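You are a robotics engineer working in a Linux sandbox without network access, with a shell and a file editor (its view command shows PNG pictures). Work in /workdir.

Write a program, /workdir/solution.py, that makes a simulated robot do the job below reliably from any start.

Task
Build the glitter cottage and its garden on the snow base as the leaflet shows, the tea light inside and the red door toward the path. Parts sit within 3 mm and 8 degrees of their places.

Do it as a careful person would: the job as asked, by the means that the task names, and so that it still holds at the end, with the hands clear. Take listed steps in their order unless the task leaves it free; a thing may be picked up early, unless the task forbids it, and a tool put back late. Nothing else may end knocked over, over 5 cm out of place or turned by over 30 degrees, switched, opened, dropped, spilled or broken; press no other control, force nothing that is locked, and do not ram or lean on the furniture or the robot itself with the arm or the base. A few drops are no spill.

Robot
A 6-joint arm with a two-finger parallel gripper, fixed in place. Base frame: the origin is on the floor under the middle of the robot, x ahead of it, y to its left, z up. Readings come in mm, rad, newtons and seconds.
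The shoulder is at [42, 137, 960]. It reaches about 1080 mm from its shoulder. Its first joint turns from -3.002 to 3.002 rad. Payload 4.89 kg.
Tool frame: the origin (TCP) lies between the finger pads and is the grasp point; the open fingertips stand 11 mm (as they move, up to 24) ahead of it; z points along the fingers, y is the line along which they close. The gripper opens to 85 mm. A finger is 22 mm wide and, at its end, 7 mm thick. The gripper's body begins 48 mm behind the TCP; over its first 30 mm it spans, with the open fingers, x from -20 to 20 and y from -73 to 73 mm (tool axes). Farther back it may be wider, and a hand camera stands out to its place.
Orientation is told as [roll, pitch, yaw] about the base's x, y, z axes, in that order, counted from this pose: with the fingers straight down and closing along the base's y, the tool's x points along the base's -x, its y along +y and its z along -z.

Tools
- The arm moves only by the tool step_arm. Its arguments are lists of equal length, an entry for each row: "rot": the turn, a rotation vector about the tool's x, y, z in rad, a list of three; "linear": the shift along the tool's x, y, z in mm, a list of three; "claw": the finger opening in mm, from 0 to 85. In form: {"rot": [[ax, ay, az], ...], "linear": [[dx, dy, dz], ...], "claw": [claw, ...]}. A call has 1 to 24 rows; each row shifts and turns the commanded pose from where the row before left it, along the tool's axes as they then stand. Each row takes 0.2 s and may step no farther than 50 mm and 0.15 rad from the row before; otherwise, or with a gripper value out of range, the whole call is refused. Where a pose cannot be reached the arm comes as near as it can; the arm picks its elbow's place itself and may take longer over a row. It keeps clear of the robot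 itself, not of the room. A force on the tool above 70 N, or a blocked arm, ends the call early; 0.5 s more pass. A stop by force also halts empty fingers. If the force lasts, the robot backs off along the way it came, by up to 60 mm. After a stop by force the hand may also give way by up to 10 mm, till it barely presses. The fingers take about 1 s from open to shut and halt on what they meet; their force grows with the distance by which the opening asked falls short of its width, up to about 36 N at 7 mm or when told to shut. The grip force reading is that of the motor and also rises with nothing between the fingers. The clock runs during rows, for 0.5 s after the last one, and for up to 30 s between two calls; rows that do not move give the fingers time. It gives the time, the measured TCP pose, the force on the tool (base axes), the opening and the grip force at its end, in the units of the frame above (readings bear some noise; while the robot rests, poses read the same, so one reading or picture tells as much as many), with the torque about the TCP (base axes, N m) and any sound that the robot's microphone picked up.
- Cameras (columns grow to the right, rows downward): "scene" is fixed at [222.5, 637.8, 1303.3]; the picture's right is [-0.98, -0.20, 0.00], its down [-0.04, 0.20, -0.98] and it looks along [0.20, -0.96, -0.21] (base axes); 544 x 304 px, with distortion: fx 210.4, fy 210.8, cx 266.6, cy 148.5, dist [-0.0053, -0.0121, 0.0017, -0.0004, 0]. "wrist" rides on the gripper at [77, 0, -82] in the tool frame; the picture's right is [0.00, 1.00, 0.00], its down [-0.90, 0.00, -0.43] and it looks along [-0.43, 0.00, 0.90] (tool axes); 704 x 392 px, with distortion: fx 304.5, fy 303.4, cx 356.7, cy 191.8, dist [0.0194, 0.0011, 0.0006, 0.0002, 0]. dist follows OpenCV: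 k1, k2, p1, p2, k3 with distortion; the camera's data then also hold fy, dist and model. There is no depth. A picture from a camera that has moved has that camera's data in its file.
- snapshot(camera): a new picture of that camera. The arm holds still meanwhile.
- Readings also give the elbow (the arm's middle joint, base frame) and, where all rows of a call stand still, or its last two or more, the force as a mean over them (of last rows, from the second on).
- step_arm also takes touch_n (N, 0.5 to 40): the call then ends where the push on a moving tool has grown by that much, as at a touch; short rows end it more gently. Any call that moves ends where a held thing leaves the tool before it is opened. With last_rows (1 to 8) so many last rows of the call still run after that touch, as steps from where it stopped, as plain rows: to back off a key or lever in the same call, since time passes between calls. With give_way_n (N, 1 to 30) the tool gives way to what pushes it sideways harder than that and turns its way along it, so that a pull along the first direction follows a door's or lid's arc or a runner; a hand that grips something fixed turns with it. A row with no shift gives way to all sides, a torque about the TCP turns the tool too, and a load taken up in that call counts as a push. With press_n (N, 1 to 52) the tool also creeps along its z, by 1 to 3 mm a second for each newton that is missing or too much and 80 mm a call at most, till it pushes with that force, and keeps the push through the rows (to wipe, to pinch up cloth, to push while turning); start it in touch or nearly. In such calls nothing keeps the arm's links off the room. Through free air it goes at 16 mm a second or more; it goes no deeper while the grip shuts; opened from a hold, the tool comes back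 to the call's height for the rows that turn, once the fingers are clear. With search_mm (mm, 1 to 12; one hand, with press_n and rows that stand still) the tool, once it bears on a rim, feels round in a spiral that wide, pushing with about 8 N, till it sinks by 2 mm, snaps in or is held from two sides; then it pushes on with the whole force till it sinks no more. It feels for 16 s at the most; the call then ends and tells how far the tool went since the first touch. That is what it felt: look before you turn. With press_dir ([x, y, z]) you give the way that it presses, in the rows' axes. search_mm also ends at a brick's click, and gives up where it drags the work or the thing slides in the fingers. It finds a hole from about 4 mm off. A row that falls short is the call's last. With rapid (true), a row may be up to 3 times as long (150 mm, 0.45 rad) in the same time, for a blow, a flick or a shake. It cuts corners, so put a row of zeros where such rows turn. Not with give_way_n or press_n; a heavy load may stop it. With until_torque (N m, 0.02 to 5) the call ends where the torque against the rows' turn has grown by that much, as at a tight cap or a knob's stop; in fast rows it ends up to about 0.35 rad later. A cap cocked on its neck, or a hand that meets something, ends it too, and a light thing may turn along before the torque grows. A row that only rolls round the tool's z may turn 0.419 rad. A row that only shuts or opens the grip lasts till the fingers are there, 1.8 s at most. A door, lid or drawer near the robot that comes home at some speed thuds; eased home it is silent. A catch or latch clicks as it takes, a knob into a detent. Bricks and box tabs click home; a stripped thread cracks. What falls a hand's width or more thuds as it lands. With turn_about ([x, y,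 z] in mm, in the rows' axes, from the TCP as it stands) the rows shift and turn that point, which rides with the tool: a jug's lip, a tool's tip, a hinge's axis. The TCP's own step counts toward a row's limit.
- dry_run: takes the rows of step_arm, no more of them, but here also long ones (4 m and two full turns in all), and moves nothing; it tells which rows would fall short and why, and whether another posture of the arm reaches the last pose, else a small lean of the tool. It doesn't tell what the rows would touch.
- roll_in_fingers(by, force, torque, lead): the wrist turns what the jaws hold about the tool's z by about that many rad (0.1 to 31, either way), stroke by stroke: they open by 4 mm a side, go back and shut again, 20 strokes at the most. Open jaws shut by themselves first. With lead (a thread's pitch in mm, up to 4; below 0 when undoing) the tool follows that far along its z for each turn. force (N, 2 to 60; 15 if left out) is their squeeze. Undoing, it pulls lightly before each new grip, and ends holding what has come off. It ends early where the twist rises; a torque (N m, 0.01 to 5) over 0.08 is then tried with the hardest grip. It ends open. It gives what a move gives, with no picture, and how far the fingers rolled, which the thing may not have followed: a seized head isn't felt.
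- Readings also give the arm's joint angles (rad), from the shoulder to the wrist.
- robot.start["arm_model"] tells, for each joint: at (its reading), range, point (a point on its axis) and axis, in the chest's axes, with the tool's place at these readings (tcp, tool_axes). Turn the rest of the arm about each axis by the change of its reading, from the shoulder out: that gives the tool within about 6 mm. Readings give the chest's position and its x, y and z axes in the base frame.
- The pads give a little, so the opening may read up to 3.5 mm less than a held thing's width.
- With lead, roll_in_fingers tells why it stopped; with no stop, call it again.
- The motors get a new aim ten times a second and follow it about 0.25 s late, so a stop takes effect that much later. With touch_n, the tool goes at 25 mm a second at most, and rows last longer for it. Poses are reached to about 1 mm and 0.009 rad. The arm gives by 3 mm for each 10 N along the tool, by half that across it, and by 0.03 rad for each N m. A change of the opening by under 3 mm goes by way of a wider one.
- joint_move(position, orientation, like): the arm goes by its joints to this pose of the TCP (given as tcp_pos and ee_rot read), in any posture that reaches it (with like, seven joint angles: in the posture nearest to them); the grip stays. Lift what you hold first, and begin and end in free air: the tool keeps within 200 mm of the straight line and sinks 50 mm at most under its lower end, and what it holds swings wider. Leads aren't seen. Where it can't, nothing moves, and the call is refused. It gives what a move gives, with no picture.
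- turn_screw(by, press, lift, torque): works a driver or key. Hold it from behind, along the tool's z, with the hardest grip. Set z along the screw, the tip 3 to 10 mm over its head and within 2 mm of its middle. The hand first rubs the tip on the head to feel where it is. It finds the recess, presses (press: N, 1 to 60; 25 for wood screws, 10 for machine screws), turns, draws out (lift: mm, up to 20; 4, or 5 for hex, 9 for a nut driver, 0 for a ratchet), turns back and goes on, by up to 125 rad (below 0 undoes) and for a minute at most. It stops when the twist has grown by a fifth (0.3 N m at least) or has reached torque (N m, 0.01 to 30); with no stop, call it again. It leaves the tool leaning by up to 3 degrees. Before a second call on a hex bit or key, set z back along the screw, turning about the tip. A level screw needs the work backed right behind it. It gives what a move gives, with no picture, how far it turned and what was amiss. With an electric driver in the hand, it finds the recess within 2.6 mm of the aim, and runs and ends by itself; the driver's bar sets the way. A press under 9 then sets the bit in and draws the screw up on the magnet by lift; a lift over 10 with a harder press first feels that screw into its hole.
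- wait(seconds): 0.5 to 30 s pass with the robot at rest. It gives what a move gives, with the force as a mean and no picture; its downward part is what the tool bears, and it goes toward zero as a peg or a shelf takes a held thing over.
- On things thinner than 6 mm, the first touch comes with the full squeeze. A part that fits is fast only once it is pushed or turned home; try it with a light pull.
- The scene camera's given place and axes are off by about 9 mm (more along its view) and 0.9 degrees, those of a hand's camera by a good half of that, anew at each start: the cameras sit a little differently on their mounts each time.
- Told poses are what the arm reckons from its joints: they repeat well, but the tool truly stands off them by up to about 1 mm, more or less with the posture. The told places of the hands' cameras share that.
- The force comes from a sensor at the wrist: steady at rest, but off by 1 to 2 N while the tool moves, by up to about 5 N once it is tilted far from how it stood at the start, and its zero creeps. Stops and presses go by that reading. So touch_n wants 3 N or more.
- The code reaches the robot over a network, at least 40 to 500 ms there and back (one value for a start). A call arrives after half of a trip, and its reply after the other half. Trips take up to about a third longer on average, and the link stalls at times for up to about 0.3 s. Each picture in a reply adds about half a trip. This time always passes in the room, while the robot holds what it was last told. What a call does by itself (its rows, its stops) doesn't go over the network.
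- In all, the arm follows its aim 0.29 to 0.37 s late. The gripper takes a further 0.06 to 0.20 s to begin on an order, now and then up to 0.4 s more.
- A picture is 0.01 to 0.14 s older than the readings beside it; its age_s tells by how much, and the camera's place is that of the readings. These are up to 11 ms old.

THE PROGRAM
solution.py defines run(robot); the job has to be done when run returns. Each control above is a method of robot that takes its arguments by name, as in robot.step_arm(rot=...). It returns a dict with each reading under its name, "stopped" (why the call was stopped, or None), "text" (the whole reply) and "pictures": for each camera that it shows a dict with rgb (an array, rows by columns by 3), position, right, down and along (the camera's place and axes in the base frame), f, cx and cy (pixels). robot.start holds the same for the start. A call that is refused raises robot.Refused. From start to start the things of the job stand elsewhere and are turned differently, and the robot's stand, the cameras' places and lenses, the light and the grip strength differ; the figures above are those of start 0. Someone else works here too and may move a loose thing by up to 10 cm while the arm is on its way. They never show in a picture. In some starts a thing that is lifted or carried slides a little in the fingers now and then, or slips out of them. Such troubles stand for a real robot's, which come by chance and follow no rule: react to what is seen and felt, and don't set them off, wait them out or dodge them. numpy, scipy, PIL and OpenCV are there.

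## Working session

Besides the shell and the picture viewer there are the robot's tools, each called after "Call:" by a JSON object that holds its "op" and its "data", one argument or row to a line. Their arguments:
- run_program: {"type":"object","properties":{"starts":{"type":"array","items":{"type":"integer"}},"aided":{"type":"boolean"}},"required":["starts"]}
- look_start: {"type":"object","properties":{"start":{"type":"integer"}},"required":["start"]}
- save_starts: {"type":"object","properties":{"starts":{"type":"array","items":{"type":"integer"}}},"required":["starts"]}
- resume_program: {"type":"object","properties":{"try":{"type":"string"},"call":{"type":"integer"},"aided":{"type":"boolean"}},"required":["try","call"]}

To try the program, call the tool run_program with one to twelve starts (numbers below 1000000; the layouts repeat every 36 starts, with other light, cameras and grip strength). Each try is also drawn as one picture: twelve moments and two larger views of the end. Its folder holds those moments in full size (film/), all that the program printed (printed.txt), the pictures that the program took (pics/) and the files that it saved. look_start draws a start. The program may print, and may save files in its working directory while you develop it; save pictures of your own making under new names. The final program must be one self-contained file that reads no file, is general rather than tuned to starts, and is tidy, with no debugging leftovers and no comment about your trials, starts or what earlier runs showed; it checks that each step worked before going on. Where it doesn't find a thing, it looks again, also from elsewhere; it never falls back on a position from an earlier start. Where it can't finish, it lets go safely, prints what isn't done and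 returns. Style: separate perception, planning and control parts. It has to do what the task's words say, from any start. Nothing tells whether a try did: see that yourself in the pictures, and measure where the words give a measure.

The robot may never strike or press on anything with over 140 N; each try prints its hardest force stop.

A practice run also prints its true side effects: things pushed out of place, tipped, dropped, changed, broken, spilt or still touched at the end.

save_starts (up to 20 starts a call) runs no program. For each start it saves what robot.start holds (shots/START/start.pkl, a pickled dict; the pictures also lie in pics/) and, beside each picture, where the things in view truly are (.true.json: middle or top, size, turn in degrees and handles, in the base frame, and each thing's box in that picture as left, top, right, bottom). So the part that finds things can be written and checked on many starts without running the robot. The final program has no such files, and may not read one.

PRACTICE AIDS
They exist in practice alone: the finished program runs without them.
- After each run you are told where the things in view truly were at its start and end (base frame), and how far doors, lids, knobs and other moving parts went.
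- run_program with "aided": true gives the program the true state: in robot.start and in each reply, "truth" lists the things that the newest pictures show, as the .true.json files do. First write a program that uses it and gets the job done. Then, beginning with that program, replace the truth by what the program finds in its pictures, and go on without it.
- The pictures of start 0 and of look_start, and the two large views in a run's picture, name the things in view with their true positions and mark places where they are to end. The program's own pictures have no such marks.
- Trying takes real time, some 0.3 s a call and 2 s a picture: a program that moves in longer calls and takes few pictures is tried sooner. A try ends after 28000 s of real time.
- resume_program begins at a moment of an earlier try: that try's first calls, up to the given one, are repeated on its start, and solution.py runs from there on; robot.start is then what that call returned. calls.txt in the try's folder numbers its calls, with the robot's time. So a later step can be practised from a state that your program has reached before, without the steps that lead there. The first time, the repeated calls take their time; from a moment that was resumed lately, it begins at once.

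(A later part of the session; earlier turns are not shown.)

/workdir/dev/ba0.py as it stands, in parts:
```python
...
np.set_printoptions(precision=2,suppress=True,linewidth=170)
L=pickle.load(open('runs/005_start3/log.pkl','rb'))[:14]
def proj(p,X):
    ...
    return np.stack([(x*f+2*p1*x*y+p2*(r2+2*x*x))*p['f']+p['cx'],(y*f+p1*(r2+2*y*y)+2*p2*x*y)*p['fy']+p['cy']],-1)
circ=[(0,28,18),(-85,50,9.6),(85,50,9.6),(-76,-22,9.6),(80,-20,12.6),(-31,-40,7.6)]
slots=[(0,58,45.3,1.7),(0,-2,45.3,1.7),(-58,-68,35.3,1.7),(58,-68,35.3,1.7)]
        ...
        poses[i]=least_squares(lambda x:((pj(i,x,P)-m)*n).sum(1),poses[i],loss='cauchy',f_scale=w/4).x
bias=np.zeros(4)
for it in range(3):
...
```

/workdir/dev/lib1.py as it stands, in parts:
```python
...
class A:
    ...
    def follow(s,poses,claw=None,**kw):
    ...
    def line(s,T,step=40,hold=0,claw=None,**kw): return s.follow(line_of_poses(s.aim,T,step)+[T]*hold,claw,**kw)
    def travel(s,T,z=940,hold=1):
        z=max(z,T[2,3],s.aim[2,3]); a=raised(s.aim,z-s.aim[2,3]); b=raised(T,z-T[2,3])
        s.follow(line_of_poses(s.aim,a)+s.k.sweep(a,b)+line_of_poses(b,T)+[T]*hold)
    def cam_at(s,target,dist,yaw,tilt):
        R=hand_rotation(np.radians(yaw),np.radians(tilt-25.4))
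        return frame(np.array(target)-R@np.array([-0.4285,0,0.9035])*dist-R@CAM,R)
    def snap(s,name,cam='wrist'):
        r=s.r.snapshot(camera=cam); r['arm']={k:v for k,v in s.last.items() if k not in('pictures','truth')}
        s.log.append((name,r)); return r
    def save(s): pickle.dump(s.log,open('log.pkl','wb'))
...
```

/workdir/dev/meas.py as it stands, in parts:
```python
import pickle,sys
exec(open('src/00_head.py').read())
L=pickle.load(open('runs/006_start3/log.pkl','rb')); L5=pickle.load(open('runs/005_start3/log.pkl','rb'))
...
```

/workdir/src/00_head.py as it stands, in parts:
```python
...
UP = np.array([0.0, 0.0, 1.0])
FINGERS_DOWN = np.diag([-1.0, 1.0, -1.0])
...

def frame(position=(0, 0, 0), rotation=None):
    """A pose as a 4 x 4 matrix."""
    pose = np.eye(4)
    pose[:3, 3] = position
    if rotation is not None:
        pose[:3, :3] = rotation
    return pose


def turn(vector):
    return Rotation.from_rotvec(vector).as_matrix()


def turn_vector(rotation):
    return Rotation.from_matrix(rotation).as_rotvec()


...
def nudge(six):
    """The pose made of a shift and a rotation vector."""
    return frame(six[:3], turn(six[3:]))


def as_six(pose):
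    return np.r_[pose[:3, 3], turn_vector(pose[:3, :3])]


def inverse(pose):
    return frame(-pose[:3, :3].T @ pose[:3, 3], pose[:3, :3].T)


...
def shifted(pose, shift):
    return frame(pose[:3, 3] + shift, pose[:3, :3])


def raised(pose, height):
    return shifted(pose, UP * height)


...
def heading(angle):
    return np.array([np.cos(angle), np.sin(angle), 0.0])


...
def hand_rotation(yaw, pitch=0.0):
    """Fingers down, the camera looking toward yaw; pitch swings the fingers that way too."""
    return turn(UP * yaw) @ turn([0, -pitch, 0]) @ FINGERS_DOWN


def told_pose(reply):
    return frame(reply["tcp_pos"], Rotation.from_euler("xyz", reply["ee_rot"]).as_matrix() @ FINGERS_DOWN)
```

Call:
{"op": "run_program", "data": {
  "starts": [3]
}}

```text
start 3: the program ran to its end; ended at 105 s after 123 calls; force stops 0; side effects: none; picture: runs/007_start3/film.png
truly, at the start (base frame, mm): snow base middle [714.0, -151.0, 757.0], turned -88.0 degrees; door gable middle [728.0, 80.0, 805.0], turned -96.0 degrees; window gable middle [776.0, 76.0, 805.0], turned -96.0 degrees; side wall middle [644.0, 89.0, 784.0], turned -96.0 degrees; picket fence middle [555.0, 98.0, 773.0], turned -96.0 degrees; side wall middle [687.0, 84.0, 784.0], turned -96.0 degrees; picket fence middle [599.0, 93.0, 773.0], turned -96.0 degrees; snowy roof middle [666.0, -350.0, 785.0], turned -76.0 degrees; battery tea light middle [565.0, -302.0, 767.0], turned -44.0 degrees; green brush tree middle [794.0, -449.0, 783.0], turned -148.0 degrees; green brush tree middle [763.0, -298.0, 783.0], turned -90.0 degrees; cream brush tree middle [714.0, -471.0, 783.0], turned -83.0 degrees; toy snowman middle [554.0, -106.0, 777.0], turned -173.0 degrees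; toy lantern post middle [539.0, -420.0, 782.0], turned -93.0 degrees; slotted drying rack middle [665.0, 87.0, 758.0], turned -96.0 degrees; cottage leaflet middle [909.0, -160.0, 883.0], turned -90.0 degrees
truly, at the end (base frame, mm): snow base middle [714.0, -151.0, 757.0], turned -88.0 degrees; door gable middle [728.0, 80.0, 805.0], turned -96.0 degrees; window gable middle [776.0, 76.0, 805.0], turned -96.0 degrees; side wall middle [644.0, 89.0, 784.0], turned -96.0 degrees; picket fence middle [555.0, 98.0, 773.0], turned -96.0 degrees; side wall middle [687.0, 84.0, 784.0], turned -96.0 degrees; picket fence middle [599.0, 93.0, 773.0], turned -96.0 degrees; snowy roof middle [666.0, -350.0, 785.0], turned -76.0 degrees; battery tea light middle [565.0, -302.0, 767.0], turned -44.0 degrees; green brush tree middle [794.0, -449.0, 783.0], turned -148.0 degrees; green brush tree middle [763.0, -298.0, 783.0], turned -90.0 degrees; cream brush tree middle [714.0, -471.0, 783.0], turned -83.0 degrees; toy snowman middle [554.0, -106.0, 777.0], turned -173.0 degrees; cottage leaflet middle [909.0, -160.0, 883.0], turned -90.0 degrees; slotted drying rack middle [665.0, 87.0, 758.0], turned -96.0 degrees
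```

```bash
cd /workdir && cat > dev/fine.py <<'E'
import sys,glob
src=open('dev/ba0.py').read()
run=sorted(glob.glob('runs/*'))[-1]
src=src.replace("'runs/005_start3/log.pkl','rb'))[:14]",f"'{run}/log.pkl','rb'))").replace("(-76,-22,9.6)","(-75,-22,9.9)").replace("(-31,-40,7.6)","(-30,-40,7.9)").replace('9.6','9.9').replace('12.6','12.9').replace('(0,28,18)','(0,28,18.4)').replace('.3,1.7','.5,1.67').replace('8,5.6','8.1,5.8')
sys.argv=['',2.2]
exec(src.split("bias=np.zeros")[0])
exec(open('src/00_head.py').read())
C=[inverse(nudge(np.r_[p[3:],p[:3]])) for p in poses]
tcp=[told_pose(r['arm']) for n,r in L]; cam=[frame(p['position'],R) for p,R in zip(pics,Rc)]; aim=[r['aim'] for n,r in L]
def cal(Ts,x0):
    def res(x): return np.ravel([as_six(inverse(T@nudge(x[:6]))@nudge(x[6:])@c)*[1,1,1,200,200,200] for T,c in zip(Ts[:6],C)])
    o=least_squares(res,np.r_[x0,714,-151,764,0,0,-1.54]); print(o.x[:3],o.x[6:9],o.fun.std()); return nudge(o.x[:6]),nudge(o.x[6:])
X,Bt=cal(tcp,as_six(inverse(tcp[0])@cam[0])); Y,Bc=cal(cam,np.zeros(6))
def d(A,B): return np.r_[A[:3,3]-B[:3,3],1000*turn_vector(A[:3,:3]@B[:3,:3].T)]
np.set_printoptions(precision=1,suppress=True,linewidth=200,formatter={'float':lambda v:'%5.1f'%v})
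print('tag | aim-aim0 | true-aim | toldtcp-true | toldcam-true')
for i,(n,r) in enumerate(L):
    true=Bt@C[i]@inverse(X); 
    print(f'{n:16s}',d(true,aim[i]),d(tcp[i],true),d(cam[i]@Y@inverse(X),Bc@C[i]@inverse(X)))
E
python3 dev/fine.py
```

```text
[ 78.63   2.54 -77.88] [ 713.58 -150.79  764.5 ] 0.0930180064274802
[ 2.5  -2.97  2.32] [ 713.53 -150.44  763.53] 0.07356686217646417
tag | aim-aim0 | true-aim | toldtcp-true | toldcam-true
cal              [ -0.3  -0.2   0.1   2.4   4.5   1.2] [  0.0  -0.0  -0.1  -0.4   0.3  -0.7] [  0.0  -0.1  -0.1   0.2   0.5  -0.3]
cal              [ -0.4  -0.2   0.4   2.8   3.6   1.0] [ -0.0  -0.1  -0.0   0.3  -1.0   0.4] [  0.0   0.0  -0.3   0.0  -0.3  -0.0]
cal              [ -0.5  -0.2  -0.1  -1.2  -1.0  -0.0] [ -0.1   0.1  -0.1  -0.7   0.2  -0.2] [  0.1  -0.1   0.1  -0.4   0.1   0.3]
cal              [ -0.6   0.2   0.4  -3.8   0.8  -2.3] [  0.1  -0.1   0.1  -0.2  -0.1  -0.6] [ -0.1  -0.1   0.2   0.0  -0.1  -0.2]
arr              [ -0.8  -0.4  -0.0   1.6   2.5   1.6] [  0.0  -0.0   0.1   0.4   0.5   0.4] [ -0.0   0.0   0.0  -0.1  -0.1   0.1]
hold             [ -0.8  -0.4   0.2   1.4   2.0   1.3] [ -0.1   0.1  -0.0   0.6   0.0   0.7] [ -0.0   0.1   0.1  -0.1  -0.1   0.1]
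[0.25, 0, 0]     [ -1.1  -0.4   0.2   1.3   2.0   1.3] [  0.0   0.1  -0.0   0.7   0.0   0.7] [ -0.0   0.1   0.1   0.0  -0.1   0.1]
[0.25, 0, 0]     [ -1.3  -0.4   0.2   1.4   2.1   1.3] [ -0.1   0.0  -0.0   0.6  -0.1   0.7] [ -0.0   0.0   0.0  -0.0  -0.2   0.1]
[0.25, 0, 0]     [ -0.6  -0.6   0.2   1.6   2.2   1.3] [ -0.2  -0.0  -0.2   0.4  -0.2   0.7] [  0.2  -0.1   0.0   0.2  -0.3   0.1]
[0.25, 0, 0]     [ -0.8  -0.6   0.2   1.6   2.1   1.3] [ -0.2   0.0  -0.2   0.4  -0.1   0.7] [  0.2  -0.0   0.1   0.1  -0.2   0.1]
[0.25, 0, 0]     [ -1.1  -0.6   0.2   1.5   2.1   1.3] [ -0.2   0.0  -0.2   0.5  -0.1   0.7] [  0.2  -0.1   0.1   0.2  -0.2   0.1]
[-0.25, 0, 0]    [ -0.8  -0.6   0.2   1.5   2.0   1.3] [ -0.2   0.0  -0.2   0.5  -0.0   0.7] [  0.2  -0.1   0.1   0.2  -0.1   0.1]
[-0.25, 0, 0]    [ -0.6  -0.6   0.2   1.6   2.1   1.2] [ -0.2   0.0  -0.2   0.4  -0.1   0.7] [  0.2  -0.0   0.1   0.2  -0.2   0.2]
[-0.25, 0, 0]    [ -0.3  -0.6   0.2   1.5   2.0   1.3] [ -0.2   0.0  -0.2   0.5  -0.0   0.7] [  0.2  -0.0   0.1   0.2  -0.2   0.1]
[-0.25, 0, 0]    [ -0.8  -0.5   0.1   1.5   2.0   1.2] [ -0.2   0.2  -0.0   0.5   0.0   0.8] [ -0.1   0.1  -0.0   0.1   0.0   0.1]
[-0.25, 0, 0]    [ -0.6  -0.4   0.1   1.5   2.1   1.4] [ -0.1   0.2  -0.2   0.5  -0.1   0.6] [ -0.2   0.1  -0.1   0.1   0.0   0.1]
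[-0.25, 0, 0]    [ -0.3  -0.4   0.1   1.4   2.1   1.3] [ -0.1   0.2  -0.2   0.6  -0.1   0.7] [ -0.2   0.1  -0.1   0.1   0.0   0.1]
[0, 0.25, 0]     [ -0.3  -0.6   0.1   1.4   2.0   1.3] [ -0.1   0.2  -0.2   0.6  -0.0   0.7] [ -0.2   0.1  -0.1   0.1   0.1   0.1]
[0, 0.25, 0]     [ -0.3  -0.9   0.1   1.4   2.0   1.3] [ -0.1   0.2  -0.2   0.6  -0.0   0.7] [ -0.2   0.1  -0.1   0.1   0.1   0.1]
[0, 0.25, 0]     [ -0.2  -0.1   0.1   1.6   1.8   1.3] [  0.0   0.1  -0.1   0.4   0.2   0.7] [  0.3   0.1   0.0   0.1   0.5  -0.0]
[0, 0.25, 0]     [ -0.2  -0.4   0.1   1.7   1.9   1.3] [  0.1   0.0  -0.1   0.3   0.1   0.7] [  0.3   0.1   0.0   0.0   0.4  -0.0]
[0, 0.25, 0]     [ -0.2  -0.7   0.1   1.8   1.8   1.3] [  0.1   0.0  -0.1   0.2   0.2   0.7] [  0.3   0.1   0.0  -0.1   0.5  -0.0]
[0, -0.25, 0]    [ -0.2  -0.4   0.1   1.7   1.9   1.3] [  0.0   0.0  -0.1   0.3   0.1   0.7] [  0.3   0.1   0.0   0.0   0.4  -0.0]
[0, -0.25, 0]    [ -0.2  -0.2   0.1   1.8   1.8   1.3] [  0.0   0.0  -0.1   0.2   0.2   0.7] [  0.3   0.1   0.0  -0.0   0.5  -0.0]
[0, -0.25, 0]    [ -0.2   0.1   0.1   1.7   1.8   1.3] [  0.1   0.0  -0.1   0.3   0.2   0.7] [  0.3   0.1   0.0   0.0   0.5  -0.0]
[0, -0.25, 0]    [ -0.3  -0.7   0.1   1.5   2.1   1.3] [ -0.1   0.2  -0.1   0.5  -0.1   0.7] [  0.1   0.1   0.0  -0.0   0.1  -0.2]
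[0, -0.25, 0]    [ -0.3  -0.4   0.1   1.5   2.1   1.3] [ -0.1   0.2  -0.1   0.5  -0.1   0.7] [  0.1   0.0   0.0  -0.2   0.1  -0.2]
[0, -0.25, 0]    [ -0.3  -0.1   0.1   1.5   2.1   1.3] [ -0.1   0.2  -0.1   0.5  -0.1   0.7] [  0.1   0.0   0.0  -0.1   0.1  -0.2]
[0, 0, -2]       [ -0.3  -0.1   0.0   1.3   2.0   1.4] [  0.2   0.1   0.1   0.7   0.0   0.6] [ -0.1   0.0   0.1   0.1  -0.0  -0.2]
[0, 0, -2]       [ -0.3  -0.2   0.0   1.6   2.2   1.3] [ -0.1   0.1  -0.0   0.4  -0.2   0.7] [  0.2   0.1   0.0  -0.3  -0.3   0.2]
[0, 0, -2]       [ -0.3  -0.1  -0.0   1.6   2.2   1.3] [  0.2  -0.0   0.1   0.4  -0.2   0.7] [ -0.1   0.1   0.0  -0.1   0.0   0.2]
[0, 0, -2]       [ -0.3  -0.1  -0.0   1.4   2.3   1.3] [ -0.1  -0.2   0.0   0.6  -0.3   0.7] [  0.0   0.1  -0.1   0.4   0.1  -0.1]
[0, 0, 0.002]    [ -0.3  -0.1  -0.0   1.5   2.2  -0.6] [ -0.1  -0.2   0.0   0.5  -0.2   0.6] [  0.0   0.1  -0.1   0.4   0.1  -0.1]
[0, 0, 0.002]    [ -0.3  -0.1  -0.0   1.4   2.1  -2.7] [ -0.1  -0.2   0.0   0.6  -0.1   0.7] [  0.0   0.1  -0.1   0.4   0.2  -0.1]
[0, 0, 0.002]    [ -0.3  -0.1  -0.0   1.4   2.1  -4.7] [ -0.1  -0.2   0.0   0.6  -0.1   0.7] [  0.0   0.1  -0.1   0.5   0.2  -0.1]
[0, 0, 0.002]    [ -0.4  -0.1  -0.0   1.6   1.8   2.1] [ -0.1  -0.2   0.0   0.4  -0.8   0.9] [ -0.0   0.1  -0.1   0.0   0.3  -0.2]
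[0, 0, 0.002]    [ -0.4  -0.1   0.0   1.5   1.8   0.1] [ -0.1  -0.2  -0.0   0.5  -0.8   0.9] [ -0.1   0.1  -0.1   0.1   0.3  -0.2]
[0, 0, 0.002]    [ -0.4  -0.2  -0.0   1.5   1.9  -1.9] [ -0.1  -0.2   0.0   0.4  -0.8   0.9] [ -0.0   0.1  -0.1   0.0   0.2  -0.1]
[0, 0, -0.002]   [ -0.4  -0.2   0.0   1.5   1.8   0.1] [ -0.1  -0.2  -0.0   0.5  -0.7   0.9] [ -0.0   0.1  -0.1   0.1   0.3  -0.2]
[0, 0, -0.002]   [ -0.4  -0.1  -0.0   1.5   1.9   2.1] [ -0.1  -0.2   0.0   0.5  -0.8   0.9] [ -0.0   0.2  -0.1   0.1   0.2  -0.1]
[0, 0, -0.002]   [ -0.4  -0.2   0.0   1.5   1.8   4.1] [ -0.1  -0.2  -0.0   0.5  -0.8   0.9] [ -0.0   0.1  -0.1   0.1   0.3  -0.2]
[0, 0, -0.002]   [ -0.3  -0.2  -0.0   1.5   2.3  -2.6] [ -0.1  -0.2   0.0   0.5  -0.3   0.6] [  0.2   0.1  -0.0   0.5   0.0  -0.2]
[0, 0, -0.002]   [ -0.3  -0.1   0.0   1.4   2.3  -0.6] [ -0.1  -0.2  -0.0   0.6  -0.3   0.6] [  0.2   0.1  -0.0   0.5   0.0  -0.2]
[0, 0, -0.002]   [ -0.3  -0.1  -0.0   1.5   2.3   1.4] [ -0.1  -0.2   0.0   0.5  -0.3   0.6] [  0.2   0.1  -0.0   0.5  -0.0  -0.2]
[0, 0, -0.002]   [ -0.3  -0.2  -0.0   1.5   2.3   3.4] [ -0.1  -0.2   0.0   0.5  -0.3   0.6] [  0.2   0.1  -0.0   0.4  -0.0  -0.2]
[0, 0.002, 0]    [ -0.3  -0.1  -0.0   1.5   0.2   3.3] [ -0.1  -0.2   0.0   0.6  -0.2   0.7] [  0.2   0.1  -0.0   0.5   0.1  -0.1]
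[0, 0.002, 0]    [ -0.3  -0.2  -0.0   1.5  -1.7   3.3] [ -0.1  -0.2   0.0   0.5  -0.3   0.7] [  0.2   0.1  -0.0   0.5   0.0  -0.1]
[0, 0.002, 0]    [ -0.3  -0.2   0.0   1.4  -3.8   3.4] [ -0.1  -0.2  -0.0   0.6  -0.2   0.6] [  0.2   0.1  -0.0   0.5   0.1  -0.2]
[0, 0.002, 0]    [ -0.2  -0.2   0.1   2.9   2.7   3.4] [ -0.1  -0.3   0.1  -0.9   0.3   0.6] [  0.1   0.3   0.1   0.2  -0.1   0.4]
[0, 0.002, 0]    [ -0.2  -0.2   0.0   3.0   0.9   3.4] [ -0.1  -0.2  -0.0  -0.9   0.1   0.6] [  0.1   0.3   0.0   0.2  -0.4   0.4]
[0, 0.002, 0]    [ -0.3  -0.2   0.0   3.0  -1.2   3.4] [ -0.1  -0.2   0.1  -1.0   0.2   0.6] [  0.2   0.3   0.0   0.2  -0.3   0.4]
[0.002, 0, 0]    [ -0.3  -0.2   0.0   1.0  -1.2   3.4] [ -0.1  -0.2  -0.0  -1.0   0.2   0.6] [  0.2   0.3   0.0   0.2  -0.3   0.4]
[0.002, 0, 0]    [ -0.2  -0.2   0.0  -1.0  -1.3   3.4] [ -0.2  -0.1  -0.0  -0.9   0.2   0.6] [  0.2   0.2   0.0   0.2  -0.3   0.4]
[0.002, 0, 0]    [ -0.2  -0.2   0.0  -3.1  -1.2   3.4] [ -0.2  -0.2  -0.0  -0.9   0.2   0.6] [  0.1   0.3   0.0   0.3  -0.4   0.4]
[0.002, 0, 0]    [ -0.2  -0.2   0.0  -5.0  -1.2   3.4] [ -0.1  -0.2   0.1  -0.9   0.2   0.5] [  0.2   0.3   0.0   0.2  -0.4   0.3]
[0.002, 0, 0]    [ -0.2  -0.2   0.0  -7.1  -1.2   3.4] [ -0.1  -0.2  -0.0  -0.9   0.2   0.6] [  0.2   0.3   0.0   0.3  -0.4   0.4]
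[0.002, 0, 0]    [ -0.3  -0.3   0.1  -0.4  -2.9   3.2] [ -0.2  -0.2   0.0   0.4  -0.1   0.7] [ -0.1   0.0   0.1  -0.0   0.1   0.2]
hop[0.3, 0, 0]   [ -0.6  -0.3   0.5  -0.5  -2.8   3.3] [  0.1   0.0   0.2  -1.5  -0.2   0.6] [ -0.2  -0.0   0.2  -0.0   0.0   0.2]
hop[0, 0.3, 0]   [ -0.5   0.1  -0.1  -0.6  -3.0   3.2] [ -0.2  -0.1   0.2  -1.4  -0.1   0.6] [  0.2   0.1  -0.0   0.1  -0.1  -0.1]
hop[-0.5, 0, 0]  [ -1.0   0.2   0.5  -0.4  -2.8   3.3] [  0.0  -0.1  -0.0  -1.6  -0.2   0.6] [  0.1   0.1  -0.2   0.3   0.3   0.1]
hop[0, -0.5, 0]  [ -1.1  -0.2   0.4  -0.4  -2.6   3.3] [ -0.2  -0.1   0.2  -1.6  -0.4   0.6] [  0.0  -0.0  -0.3  -0.2  -0.2   0.2]
```

```bash
cd /workdir && cat src/00_head.py src/50_kin.py dev/lib1.py - > solution.py <<'E'
def run(robot):
  a=A(robot)
  try:
    B=np.array([714,-151,764.])
    def rec(tag):
        r=a.snap(tag); r['aim']=a.aim.copy(); print(tag,a.last['clock'],a.last['tcp_pos'],a.last['ee_rot'],a.last['stopped'])
    def jm(T):
        a.last=robot.joint_move(position=T[:3,3].tolist(),orientation=Rotation.from_matrix(T[:3,:3]@FINGERS_DOWN).as_euler('xyz').tolist(),like=a.last['joint angles']); a.aim=T
    for yaw,tilt,dist in [(0,40,200),(100,15,190),(-150,20,200),(-70,15,190)]:
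        a.travel(a.cam_at(B+25*heading(np.radians(yaw)),dist,yaw,tilt),900); rec('cal')
    a.travel(frame([735,-151,850],hand_rotation(0)),900,hold=0); rec('arr')
    jm(a.aim); rec('jm'); print(a.last['text'])
    for d,n in (([.25,0,0],4),([0,-.25,0],4)):
        for i in range(n): jm(shifted(a.aim,d)); rec(str(d))
    for d,n in (([0,0,.002],4),([0,.002,0],4)):
        for i in range(n): jm(frame(a.aim[:3,3],turn(d)@a.aim[:3,:3])); rec(str(d))
    for d in ([.3,0,0],[0,.3,0],[-.5,0,0],[0,-.5,0]):
        T=shifted(a.aim,d); a.line(raised(T,10)); jm(T); rec('hop'+str(d)); a.line(raised(T,-6),step=2); rec('down'); a.line(raised(T,-12),step=1.5,touch_n=4); rec('touch'); a.line(T)
    for i in range(3):
        a.line(raised(a.aim,-3),step=1.5,give_way_n=2); rec('gw')
  finally: a.save()
E
```

```text
(no output)
```

Call:
{"op": "run_program", "data": {
  "starts": [3],
  "aided": true
}}

```text
start 3: the program ran to its end; ended at 83 s after 83 calls; force stops 0; side effects: none; picture: runs/008_start3/film.png
truly, at the start (base frame, mm): snow base middle [714.0, -151.0, 757.0], turned -88.0 degrees; door gable middle [728.0, 80.0, 805.0], turned -96.0 degrees; window gable middle [776.0, 76.0, 805.0], turned -96.0 degrees; side wall middle [644.0, 89.0, 784.0], turned -96.0 degrees; picket fence middle [555.0, 98.0, 773.0], turned -96.0 degrees; side wall middle [687.0, 84.0, 784.0], turned -96.0 degrees; picket fence middle [599.0, 93.0, 773.0], turned -96.0 degrees; snowy roof middle [666.0, -350.0, 785.0], turned -76.0 degrees; battery tea light middle [565.0, -302.0, 767.0], turned -44.0 degrees; green brush tree middle [794.0, -449.0, 783.0], turned -148.0 degrees; green brush tree middle [763.0, -298.0, 783.0], turned -90.0 degrees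; cream brush tree middle [714.0, -471.0, 783.0], turned -83.0 degrees; toy snowman middle [554.0, -106.0, 777.0], turned -173.0 degrees; toy lantern post middle [539.0, -420.0, 782.0], turned -93.0 degrees; slotted drying rack middle [665.0, 87.0, 758.0], turned -96.0 degrees; cottage leaflet middle [909.0, -160.0, 883.0], turned -90.0 degrees
truly, at the end (base frame, mm): snow base middle [714.0, -151.0, 757.0], turned -88.0 degrees; door gable middle [728.0, 80.0, 805.0], turned -96.0 degrees; window gable middle [776.0, 76.0, 805.0], turned -96.0 degrees; side wall middle [644.0, 89.0, 784.0], turned -96.0 degrees; picket fence middle [555.0, 98.0, 773.0], turned -96.0 degrees; side wall middle [687.0, 84.0, 784.0], turned -96.0 degrees; picket fence middle [599.0, 93.0, 773.0], turned -96.0 degrees; snowy roof middle [666.0, -350.0, 785.0], turned -76.0 degrees; battery tea light middle [565.0, -302.0, 767.0], turned -44.0 degrees; green brush tree middle [794.0, -449.0, 783.0], turned -148.0 degrees; green brush tree middle [763.0, -298.0, 783.0], turned -90.0 degrees; cream brush tree middle [714.0, -471.0, 783.0], turned -83.0 degrees; toy snowman middle [554.0, -106.0, 777.0], turned -173.0 degrees; cottage leaflet middle [909.0, -160.0, 883.0], turned -90.0 degrees; slotted drying rack middle [665.0, 87.0, 758.0], turned -96.0 degrees
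.183, -1.22] None
arr 28.7 [734.4, -151.0, 850.2] [0.0, -0.002, 0.0] None
jm 30.0 [735.3, -151.1, 850.5] [-0.002, -0.002, 0.0] None
clock: 30.0
tcp_pos: [735.3, -151.1, 850.5]
ee_rot: [-0.002, -0.002, 0.0]
contact_force: [-0.2, 0.5, 0.1]
torque: [-0.07, -0.04, 0.02]
opening: 85.2
finger_force: 0.2
joint angles: [-0.415, 0.625, 0.0, 1.518, 2.145, 1.571, -0.415]
elbow: [291.0, -94.0, 1304.9]
chest position: [-0.2, 0.0, 960.0]
chest axes: [[1.0, 0.0, 0.0], [0.0, 1.0, 0.0], [0.0, 0.0, 1.0]]
[0.25, 0, 0] 31.3 [735.3, -151.1, 850.5] [-0.002, -0.002, 0.0] None
[0.25, 0, 0] 32.6 [735.3, -151.1, 850.5] [-0.002, -0.002, 0.0] None
[0.25, 0, 0] 33.8 [735.3, -151.1, 850.5] [-0.002, -0.002, 0.0] None
[0.25, 0, 0] 35.1 [736.2, -151.3, 850.3] [-0.002, -0.002, 0.0] None
[0, -0.25, 0] 36.4 [736.2, -151.3, 850.3] [-0.002, -0.002, 0.0] None
[0, -0.25, 0] 37.7 [736.2, -151.3, 850.3] [-0.002, -0.002, 0.0] None
[0, -0.25, 0] 39.0 [736.2, -151.3, 850.3] [-0.002, -0.002, 0.0] None
[0, -0.25, 0] 40.4 [736.1, -152.6, 850.3] [-0.002, -0.002, 0.0] None
[0, 0, 0.002] 41.6 [736.1, -152.5, 850.3] [-0.002, -0.002, 0.0] None
[0, 0, 0.002] 43.0 [736.1, -152.5, 850.3] [-0.002, -0.002, 0.0] None
[0, 0, 0.002] 44.2 [736.1, -152.5, 850.3] [-0.002, -0.002, 0.0] None
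[0, 0, 0.002] 45.5 [736.1, -152.5, 850.3] [-0.001, -0.002, 0.009] None
[0, 0.002, 0] 46.9 [736.2, -152.5, 850.3] [-0.001, -0.002, 0.009] None
[0, 0.002, 0] 48.1 [736.2, -152.5, 850.3] [0.0, 0.007, 0.009] None
[0, 0.002, 0] 49.4 [736.2, -152.5, 850.3] [0.0, 0.007, 0.009] None
[0, 0.002, 0] 50.8 [736.2, -152.5, 850.3] [0.0, 0.007, 0.009] None
hop[0.3, 0, 0] 53.1 [736.1, -152.3, 850.5] [0.0, 0.007, 0.009] None
down 54.8 [736.1, -152.5, 844.6] [0.0, 0.005, 0.009] None
touch 56.6 [736.3, -152.6, 837.9] [0.0, 0.007, 0.009] None
hop[0, 0.3, 0] 60.0 [736.1, -151.4, 850.3] [0.0, 0.007, 0.009] None
down 61.8 [736.2, -151.4, 844.2] [0.0, 0.005, 0.009] None
touch 63.7 [736.3, -151.5, 838.0] [0.0, 0.007, 0.009] None
hop[-0.5, 0, 0] 67.1 [736.1, -151.5, 849.9] [0.0, 0.007, 0.009] None
down 68.8 [736.1, -151.5, 844.2] [0.0, 0.005, 0.009] None
touch 70.7 [736.1, -151.6, 837.8] [0.0, 0.007, 0.009] None
hop[0, -0.5, 0] 74.0 [735.7, -152.4, 849.4] [0.0, 0.007, 0.009] None
down 75.7 [735.8, -152.5, 844.1] [0.0, 0.005, 0.009] None
touch 77.6 [735.7, -152.4, 838.2] [0.0, 0.007, 0.009] None
gw 80.1 [735.8, -152.3, 847.4] [0.0, 0.007, 0.009] None
gw 81.6 [735.7, -152.5, 843.9] [0.0, 0.005, 0.008] None
gw 83.1 [735.8, -152.5, 841.1] [0.0, 0.005, 0.008] None
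```

```bash
cd /workdir && python3 dev/fine.py | cut -c1-92; sed -n 6,24p $(ls -d runs/* | tail -1)/printed.txt | cut -c1-200
```

```text
[ 78.64   2.64 -77.76] [ 713.55 -150.82  764.33] 0.10006847611988438
[ 2.53 -3.03  2.42] [ 713.54 -150.42  763.36] 0.07552348677189014
tag | aim-aim0 | true-aim | toldtcp-true | toldcam-true
cal              [ -0.3  -0.1   0.3  -0.2  -0.4   0.4] [  0.0  -0.0  -0.1   0.2   0.2  -0.4]
cal              [ -0.4   0.1   0.2  -0.5   2.4  -0.2] [  0.0  -0.1   0.1  -0.3  -0.6  -0.5]
cal              [ -0.5   0.2  -0.1  -2.9   0.1   3.9] [ -0.0   0.1  -0.1   0.1   0.8   0.9]
cal              [ -0.7   0.0  -0.3   1.4   1.3   1.6] [  0.1  -0.2   0.0  -0.0  -0.8   0.2]
arr              [ -0.7  -0.0   0.2  -1.1  -2.4   0.2] [  0.1   0.0  -0.0   1.1   0.4  -0.2]
jm               [  0.4  -0.2   0.4  -1.1  -2.0   0.0] [ -0.1   0.1   0.1  -0.9  -0.0  -0.0]
[0.25, 0, 0]     [  0.1  -0.2   0.4  -1.2  -2.1  -0.0] [ -0.1   0.1   0.1  -0.8   0.1   0.0]
[0.25, 0, 0]     [ -0.2  -0.2   0.4  -1.1  -2.2  -0.0] [ -0.0   0.1   0.1  -0.9   0.2   0.0]
[0.25, 0, 0]     [ -0.4  -0.2   0.4  -1.2  -2.1  -0.1] [ -0.0   0.1   0.1  -0.8   0.1   0.1]
[0.25, 0, 0]     [  0.4  -0.3   0.3  -1.0  -2.0  -0.0] [ -0.2   0.0  -0.0  -1.0  -0.0   0.0]
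[0, -0.25, 0]    [  0.3  -0.1   0.3  -1.1  -2.2  -0.1] [ -0.1   0.1  -0.0  -0.9   0.2   0.1]
[0, -0.25, 0]    [  0.3   0.1   0.3  -1.1  -2.2  -0.1] [ -0.1   0.1  -0.0  -0.9   0.2   0.1]
[0, -0.25, 0]    [  0.3   0.4   0.4  -1.1  -2.2  -0.1] [ -0.1   0.1  -0.1  -0.9   0.2   0.1]
[0, -0.25, 0]    [  0.2  -0.4   0.3  -1.1  -2.0  -0.1] [ -0.1  -0.2  -0.0  -0.9   0.0   0.1]
[0, 0, 0.002]    [  0.2  -0.4   0.3  -1.1  -2.2  -2.0] [ -0.1  -0.1  -0.0  -0.9   0.2   0.0]
[0, 0, 0.002]    [  0.2  -0.4   0.3  -1.1  -2.1  -4.0] [ -0.1  -0.1  -0.0  -0.9   0.0   0.0]
[0, 0, 0.002]    [  0.2  -0.4   0.3  -1.0  -2.1  -6.0] [ -0.1  -0.1  -0.0  -1.0   0.1   0.0]
[0, 0, 0.002]    [  0.2  -0.4   0.4  -1.1  -2.1   0.7] [ -0.1  -0.1  -0.1   0.1   0.1   0.3]
[0, 0.002, 0]    [  0.2  -0.4   0.4  -1.1  -4.2   0.6] [  0.0  -0.1  -0.1   0.1   0.2   0.4]
[0, 0.002, 0]    [  0.2  -0.3   0.3   0.2   2.6   0.7] [ -0.0  -0.2  -0.0  -0.3   0.4   0.3]
[0, 0.002, 0]    [  0.3  -0.4   0.4   0.3   0.2   0.6] [ -0.1  -0.1  -0.1  -0.3   0.8   0.4]
[0, 0.002, 0]    [  0.3  -0.4   0.4   0.3  -1.7   0.6] [ -0.1  -0.1  -0.1  -0.3   0.7   0.4]
hop[0.3, 0, 0]   [ -0.1  -0.4   0.3   0.4  -1.4   0.7] [ -0.1   0.1   0.2  -0.5   0.4   0.3]
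down             [ -0.0  -0.4   0.4   0.1  -1.8   0.7] [ -0.2  -0.1   0.2  -0.2  -1.2   0.3]
touch            [  0.1  -0.5  -0.2   0.3  -1.4   0.6] [ -0.1  -0.1   0.1  -0.3   0.4   0.4]
hop[0, 0.3, 0]   [ -0.0   0.3   0.3   0.3  -1.5   0.6] [ -0.2  -0.0  -0.0  -0.3   0.5   0.4]
down             [  0.0   0.3  -0.0   0.1  -1.9   0.6] [ -0.1   0.0   0.2  -0.1  -1.1   0.4]
touch            [  0.1   0.2  -0.1   0.3  -1.5   0.6] [ -0.1   0.0   0.1  -0.3   0.5   0.4]
hop[-0.5, 0, 0]  [  0.2   0.2  -0.1   0.3  -1.5   0.6] [  0.1   0.0   0.0  -0.4   0.5   0.4]
down             [  0.2   0.1   0.2   0.1  -1.9   0.6] [  0.1   0.1   0.0  -0.1  -1.1   0.4]
touch            [  0.3   0.0  -0.4   0.3  -1.3   0.8] [ -0.0   0.1   0.2  -0.4   0.3   0.2]
hop[0, -0.5, 0]  [ -0.1  -0.2  -0.5   0.4  -1.3   0.6] [  0.0   0.0  -0.1  -0.5   0.3   0.4]
down             [ -0.0  -0.4  -0.0   0.3  -1.6   0.6] [  0.0   0.1   0.1  -0.4  -1.4   0.4]
touch            [  0.0  -0.4   0.1   0.1  -1.4   0.6] [ -0.1   0.2   0.1  -0.2   0.4   0.4]
gw               [ -0.2  -0.4   0.3   0.3  -1.6   0.6] [  0.2   0.3   0.1  -0.4   0.6   0.4]
gw               [ -0.1  -0.4  -0.3   0.2  -1.6   0.6] [ -0.0   0.1   0.2  -0.2  -1.4  -0.6]
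gw               [ -0.1  -0.5  -0.0   0.3  -2.1   0.6] [  0.1   0.2   0.1  -0.4  -0.9  -0.6]
jm 30.0 [735.3, -151.1, 850.5] [-0.002, -0.002, 0.0] None
clock: 30.0
tcp_pos: [735.3, -151.1, 850.5]
ee_rot: [-0.002, -0.002, 0.0]
contact_force: [-0.2, 0.5, 0.1]
torque: [-0.07, -0.04, 0.02]
opening: 85.2
finger_force: 0.2
joint angles: [-0.415, 0.625, 0.0, 1.518, 2.145, 1.571, -0.415]
elbow: [291.0, -94.0, 1304.9]
chest position: [-0.2, 0.0, 960.0]
chest axes: [[1.0, 0.0, 0.0], [0.0, 1.0, 0.0], [0.0, 0.0, 1.0]]
[0.25, 0, 0] 31.3 [735.3, -151.1, 850.5] [-0.002, -0.002, 0.0] None
[0.25, 0, 0] 32.6 [735.3, -151.1, 850.5] [-0.002, -0.002, 0.0] None
[0.25, 0, 0] 33.8 [735.3, -151.1, 850.5] [-0.002, -0.002, 0.0] None
[0.25, 0, 0] 35.1 [736.2, -151.3, 850.3] [-0.002, -0.002, 0.0] None
[0, -0.25, 0] 36.4 [736.2, -151.3, 850.3] [-0.002, -0.002, 0.0] None
[0, -0.25, 0] 37.7 [736.2, -151.3, 850.3] [-0.002, -0.002, 0.0] None
[0, -0.25, 0] 39.0 [736.2, -151.3, 850.3] [-0.002, -0.002, 0.0] None
```

```bash
cd /workdir && cat src/00_head.py src/50_kin.py dev/lib1.py - > solution.py <<'E'
def run(robot):
  a=A(robot)
  try:
    a.travel(frame([650,0,950],hand_rotation(0)),950,hold=2)
    out=[]
    def rec(tag,T,**kw):
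        a.follow([T],**kw); out.append((tag,a.aim.copy(),a.pose,a.last['clock'],a.last['joint angles']))
    for ax in (2,0):
      for s in (0.8,1.3,1.5,2.5,5.3,12.4,30.3):
        for sg in (1,1,-1,-1,1,-1):
            rec(f'p{ax} {s}',shifted(a.aim,np.eye(3)[ax]*s*sg))
    for s in (2.5,12.4):
        for sg in (1,1,-1,-1,1,-1):
            rec(f'p1 {s}',shifted(a.aim,np.eye(3)[1]*s*sg))
    for s in (.007,.013,.022,.048,.135):
        for sg in (1,1,-1,-1,1,-1):
            rec(f'r2 {s}',frame(a.aim[:3,3],turn(UP*s*sg)@a.aim[:3,:3]))
    for s in (.013,.048):
        for sg in (1,1,-1,-1,1,-1):
            rec(f'r1 {s}',frame(a.aim[:3,3],turn([0,s*sg,0])@a.aim[:3,:3]))
    for s in (2.5,5.3,12.4):
        for sg in (1,1,-1,-1,1,-1):
            rec(f'p2rapid {s}',shifted(a.aim,UP*s*sg),rapid=True)
    a.log=out
  finally: a.save()
E
```

```text
(no output)
```

Call:
{"op": "run_program", "data": {
  "starts": [3],
  "aided": true
}}

```text
start 3: the program ran to its end; ended at 165 s after 157 calls; force stops 0; side effects: none; picture: runs/009_start3/film.png
truly, at the start (base frame, mm): snow base middle [714.0, -151.0, 757.0], turned -88.0 degrees; door gable middle [728.0, 80.0, 805.0], turned -96.0 degrees; window gable middle [776.0, 76.0, 805.0], turned -96.0 degrees; side wall middle [644.0, 89.0, 784.0], turned -96.0 degrees; picket fence middle [555.0, 98.0, 773.0], turned -96.0 degrees; side wall middle [687.0, 84.0, 784.0], turned -96.0 degrees; picket fence middle [599.0, 93.0, 773.0], turned -96.0 degrees; snowy roof middle [666.0, -350.0, 785.0], turned -76.0 degrees; battery tea light middle [565.0, -302.0, 767.0], turned -44.0 degrees; green brush tree middle [794.0, -449.0, 783.0], turned -148.0 degrees; green brush tree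 middle [763.0, -298.0, 783.0], turned -90.0 degrees; cream brush tree middle [714.0, -471.0, 783.0], turned -83.0 degrees; toy snowman middle [554.0, -106.0, 777.0], turned -173.0 degrees; toy lantern post middle [539.0, -420.0, 782.0], turned -93.0 degrees; slotted drying rack middle [665.0, 87.0, 758.0], turned -96.0 degrees; cottage leaflet middle [909.0, -160.0, 883.0], turned -90.0 degrees
truly, at the end (base frame, mm): snow base middle [714.0, -151.0, 757.0], turned -88.0 degrees; door gable middle [728.0, 80.0, 805.0], turned -96.0 degrees; window gable middle [776.0, 76.0, 805.0], turned -96.0 degrees; side wall middle [644.0, 89.0, 784.0], turned -96.0 degrees; picket fence middle [555.0, 98.0, 773.0], turned -96.0 degrees; side wall middle [687.0, 84.0, 784.0], turned -96.0 degrees; picket fence middle [599.0, 93.0, 773.0], turned -96.0 degrees; snowy roof middle [666.0, -350.0, 785.0], turned -76.0 degrees; battery tea light middle [565.0, -302.0, 767.0], turned -44.0 degrees; green brush tree middle [794.0, -449.0, 783.0], turned -148.0 degrees; green brush tree middle [763.0, -298.0, 783.0], turned -90.0 degrees; cream brush tree middle [714.0, -471.0, 783.0], turned -83.0 degrees; toy snowman middle [554.0, -106.0, 777.0], turned -173.0 degrees; toy lantern post middle [539.0, -420.0, 782.0], turned -93.0 degrees; slotted drying rack middle [665.0, 87.0, 758.0], turned -96.0 degrees; cottage leaflet middle [909.0, -160.0, 883.0], turned -90.0 degrees
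```

```bash
cd /workdir && cat > dev/fine2.py <<'E'
import pickle,glob,itertools
exec(open('src/00_head.py').read())
L=pickle.load(open(sorted(glob.glob('runs/*'))[-1]+'/log.pkl','rb'))
for tag,g in itertools.groupby(L,key=lambda l:l[0]):
    g=list(g); ax=int(tag[1])
    if tag[0]=='p': e=[(l[2]-l[1])[ax,3] for l in g]; v=[l[2][ax,3] for l in g]
    else: e=[1000*turn_vector(l[2][:3,:3]@l[1][:3,:3].T)[ax] for l in g]; v=[np.degrees(turn_vector(l[2][:3,:3]@FINGERS_DOWN)[ax]) for l in g]
    print(f'{tag:14s}',' '.join('%5.1f'%x for x in e),' | ',' '.join('%7.2f'%x for x in v))
E
python3 dev/fine2.py
```

```text
p2 0.8          -0.3   0.1  -0.1   0.6  -0.2   0.6  |   950.50  951.70  950.70  950.60  950.60  950.60
p2 1.3           0.4   0.2   0.6   0.2  -0.3   0.2  |   951.70  952.80  951.90  950.20  951.00  950.20
p2 1.5           0.2  -0.1   0.4  -0.2   0.3  -0.1  |   951.70  952.90  951.90  949.80  951.80  949.90
p2 2.5           0.2  -0.2   0.6  -0.2   0.3  -0.1  |   952.70  954.80  953.10  949.80  952.80  949.90
p2 5.3          -0.1  -0.5   0.3   0.5   0.0   0.3  |   955.20  960.10  955.60  950.50  955.30  950.30
p2 12.4         -0.3   0.7   0.3   0.2   0.0   0.4  |   962.10  975.50  962.70  950.20  962.40  950.40
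p2 30.3          0.4  -0.2   0.1   0.7   0.0   0.1  |   980.70 1010.40  980.40  950.70  980.30  950.10
p0 0.8           0.0   0.2  -0.1  -0.3   0.2  -0.3  |   650.80  651.80  650.70  649.70  651.00  649.70
p0 1.3          -0.5  -0.8  -0.6  -0.1  -0.5  -0.2  |   650.80  651.80  650.70  649.90  650.80  649.80
p0 1.5          -0.5   0.0  -0.2   0.2  -0.6   0.2  |   651.00  653.00  651.30  650.20  650.90  650.20
p0 2.5          -0.2  -0.1  -0.2  -0.4  -0.5  -0.2  |   652.30  654.90  652.30  649.60  652.00  649.80
p0 5.3          -0.3  -0.3  -0.3  -0.2  -0.5  -0.4  |   655.00  660.30  655.00  649.80  654.80  649.60
p0 12.4         -0.5  -0.3  -0.3  -0.1   0.0  -0.4  |   661.90  674.50  662.10  649.90  662.40  649.60
p0 30.3         -0.8  -0.2  -0.8  -0.8  -0.3  -0.2  |   679.50  710.40  679.50  649.20  680.00  649.80
p1 2.5           0.2   0.5   0.0   0.4   0.1   0.2  |     2.70    5.50    2.50    0.40    2.60    0.20
p1 12.4          0.3   0.5  -0.1   0.2  -0.2   0.0  |    12.70   25.30   12.30    0.20   12.20    0.00
r2 0.007         1.0  -6.0   1.0   0.0   2.0   0.0  |     0.46    0.46    0.46    0.00    0.52    0.00
r2 0.013        -4.0   2.0  -1.0   3.0   0.0   3.0  |     0.52    1.60    0.69    0.17    0.74    0.17
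r2 0.022        -1.0   2.0  -1.0   3.0  -1.0   4.0  |     1.20    2.64    1.20    0.17    1.20    0.23
r2 0.048         1.0   2.0   3.0   2.0  -3.0  -0.0  |     2.81    5.61    2.92    0.11    2.58    0.00
r2 0.135         1.0  -1.0  -1.0   0.0  -1.0  -2.0  |     7.79   15.41    7.68    0.00    7.68   -0.11
r1 0.013        -1.0  -5.0   1.0   4.0   1.0   4.0  |     0.69    1.20    0.80    0.23    0.80    0.23
r1 0.048         2.0  -2.0   1.0   3.0   3.0  -0.0  |     2.86    5.39    2.81    0.17    2.92   -0.00
p2rapid 2.5      0.3  -0.2   0.5   0.0  -0.4   0.3  |   952.80  954.80  953.00  950.00  952.10  950.30
p2rapid 5.3     -0.2  -0.3   0.6   0.3  -0.1   0.2  |   955.10  960.30  955.90  950.30  955.20  950.20
p2rapid 12.4    -0.1   0.8  -0.3   0.2  -0.1   0.3  |   962.30  975.60  962.10  950.20  962.30  950.30
```

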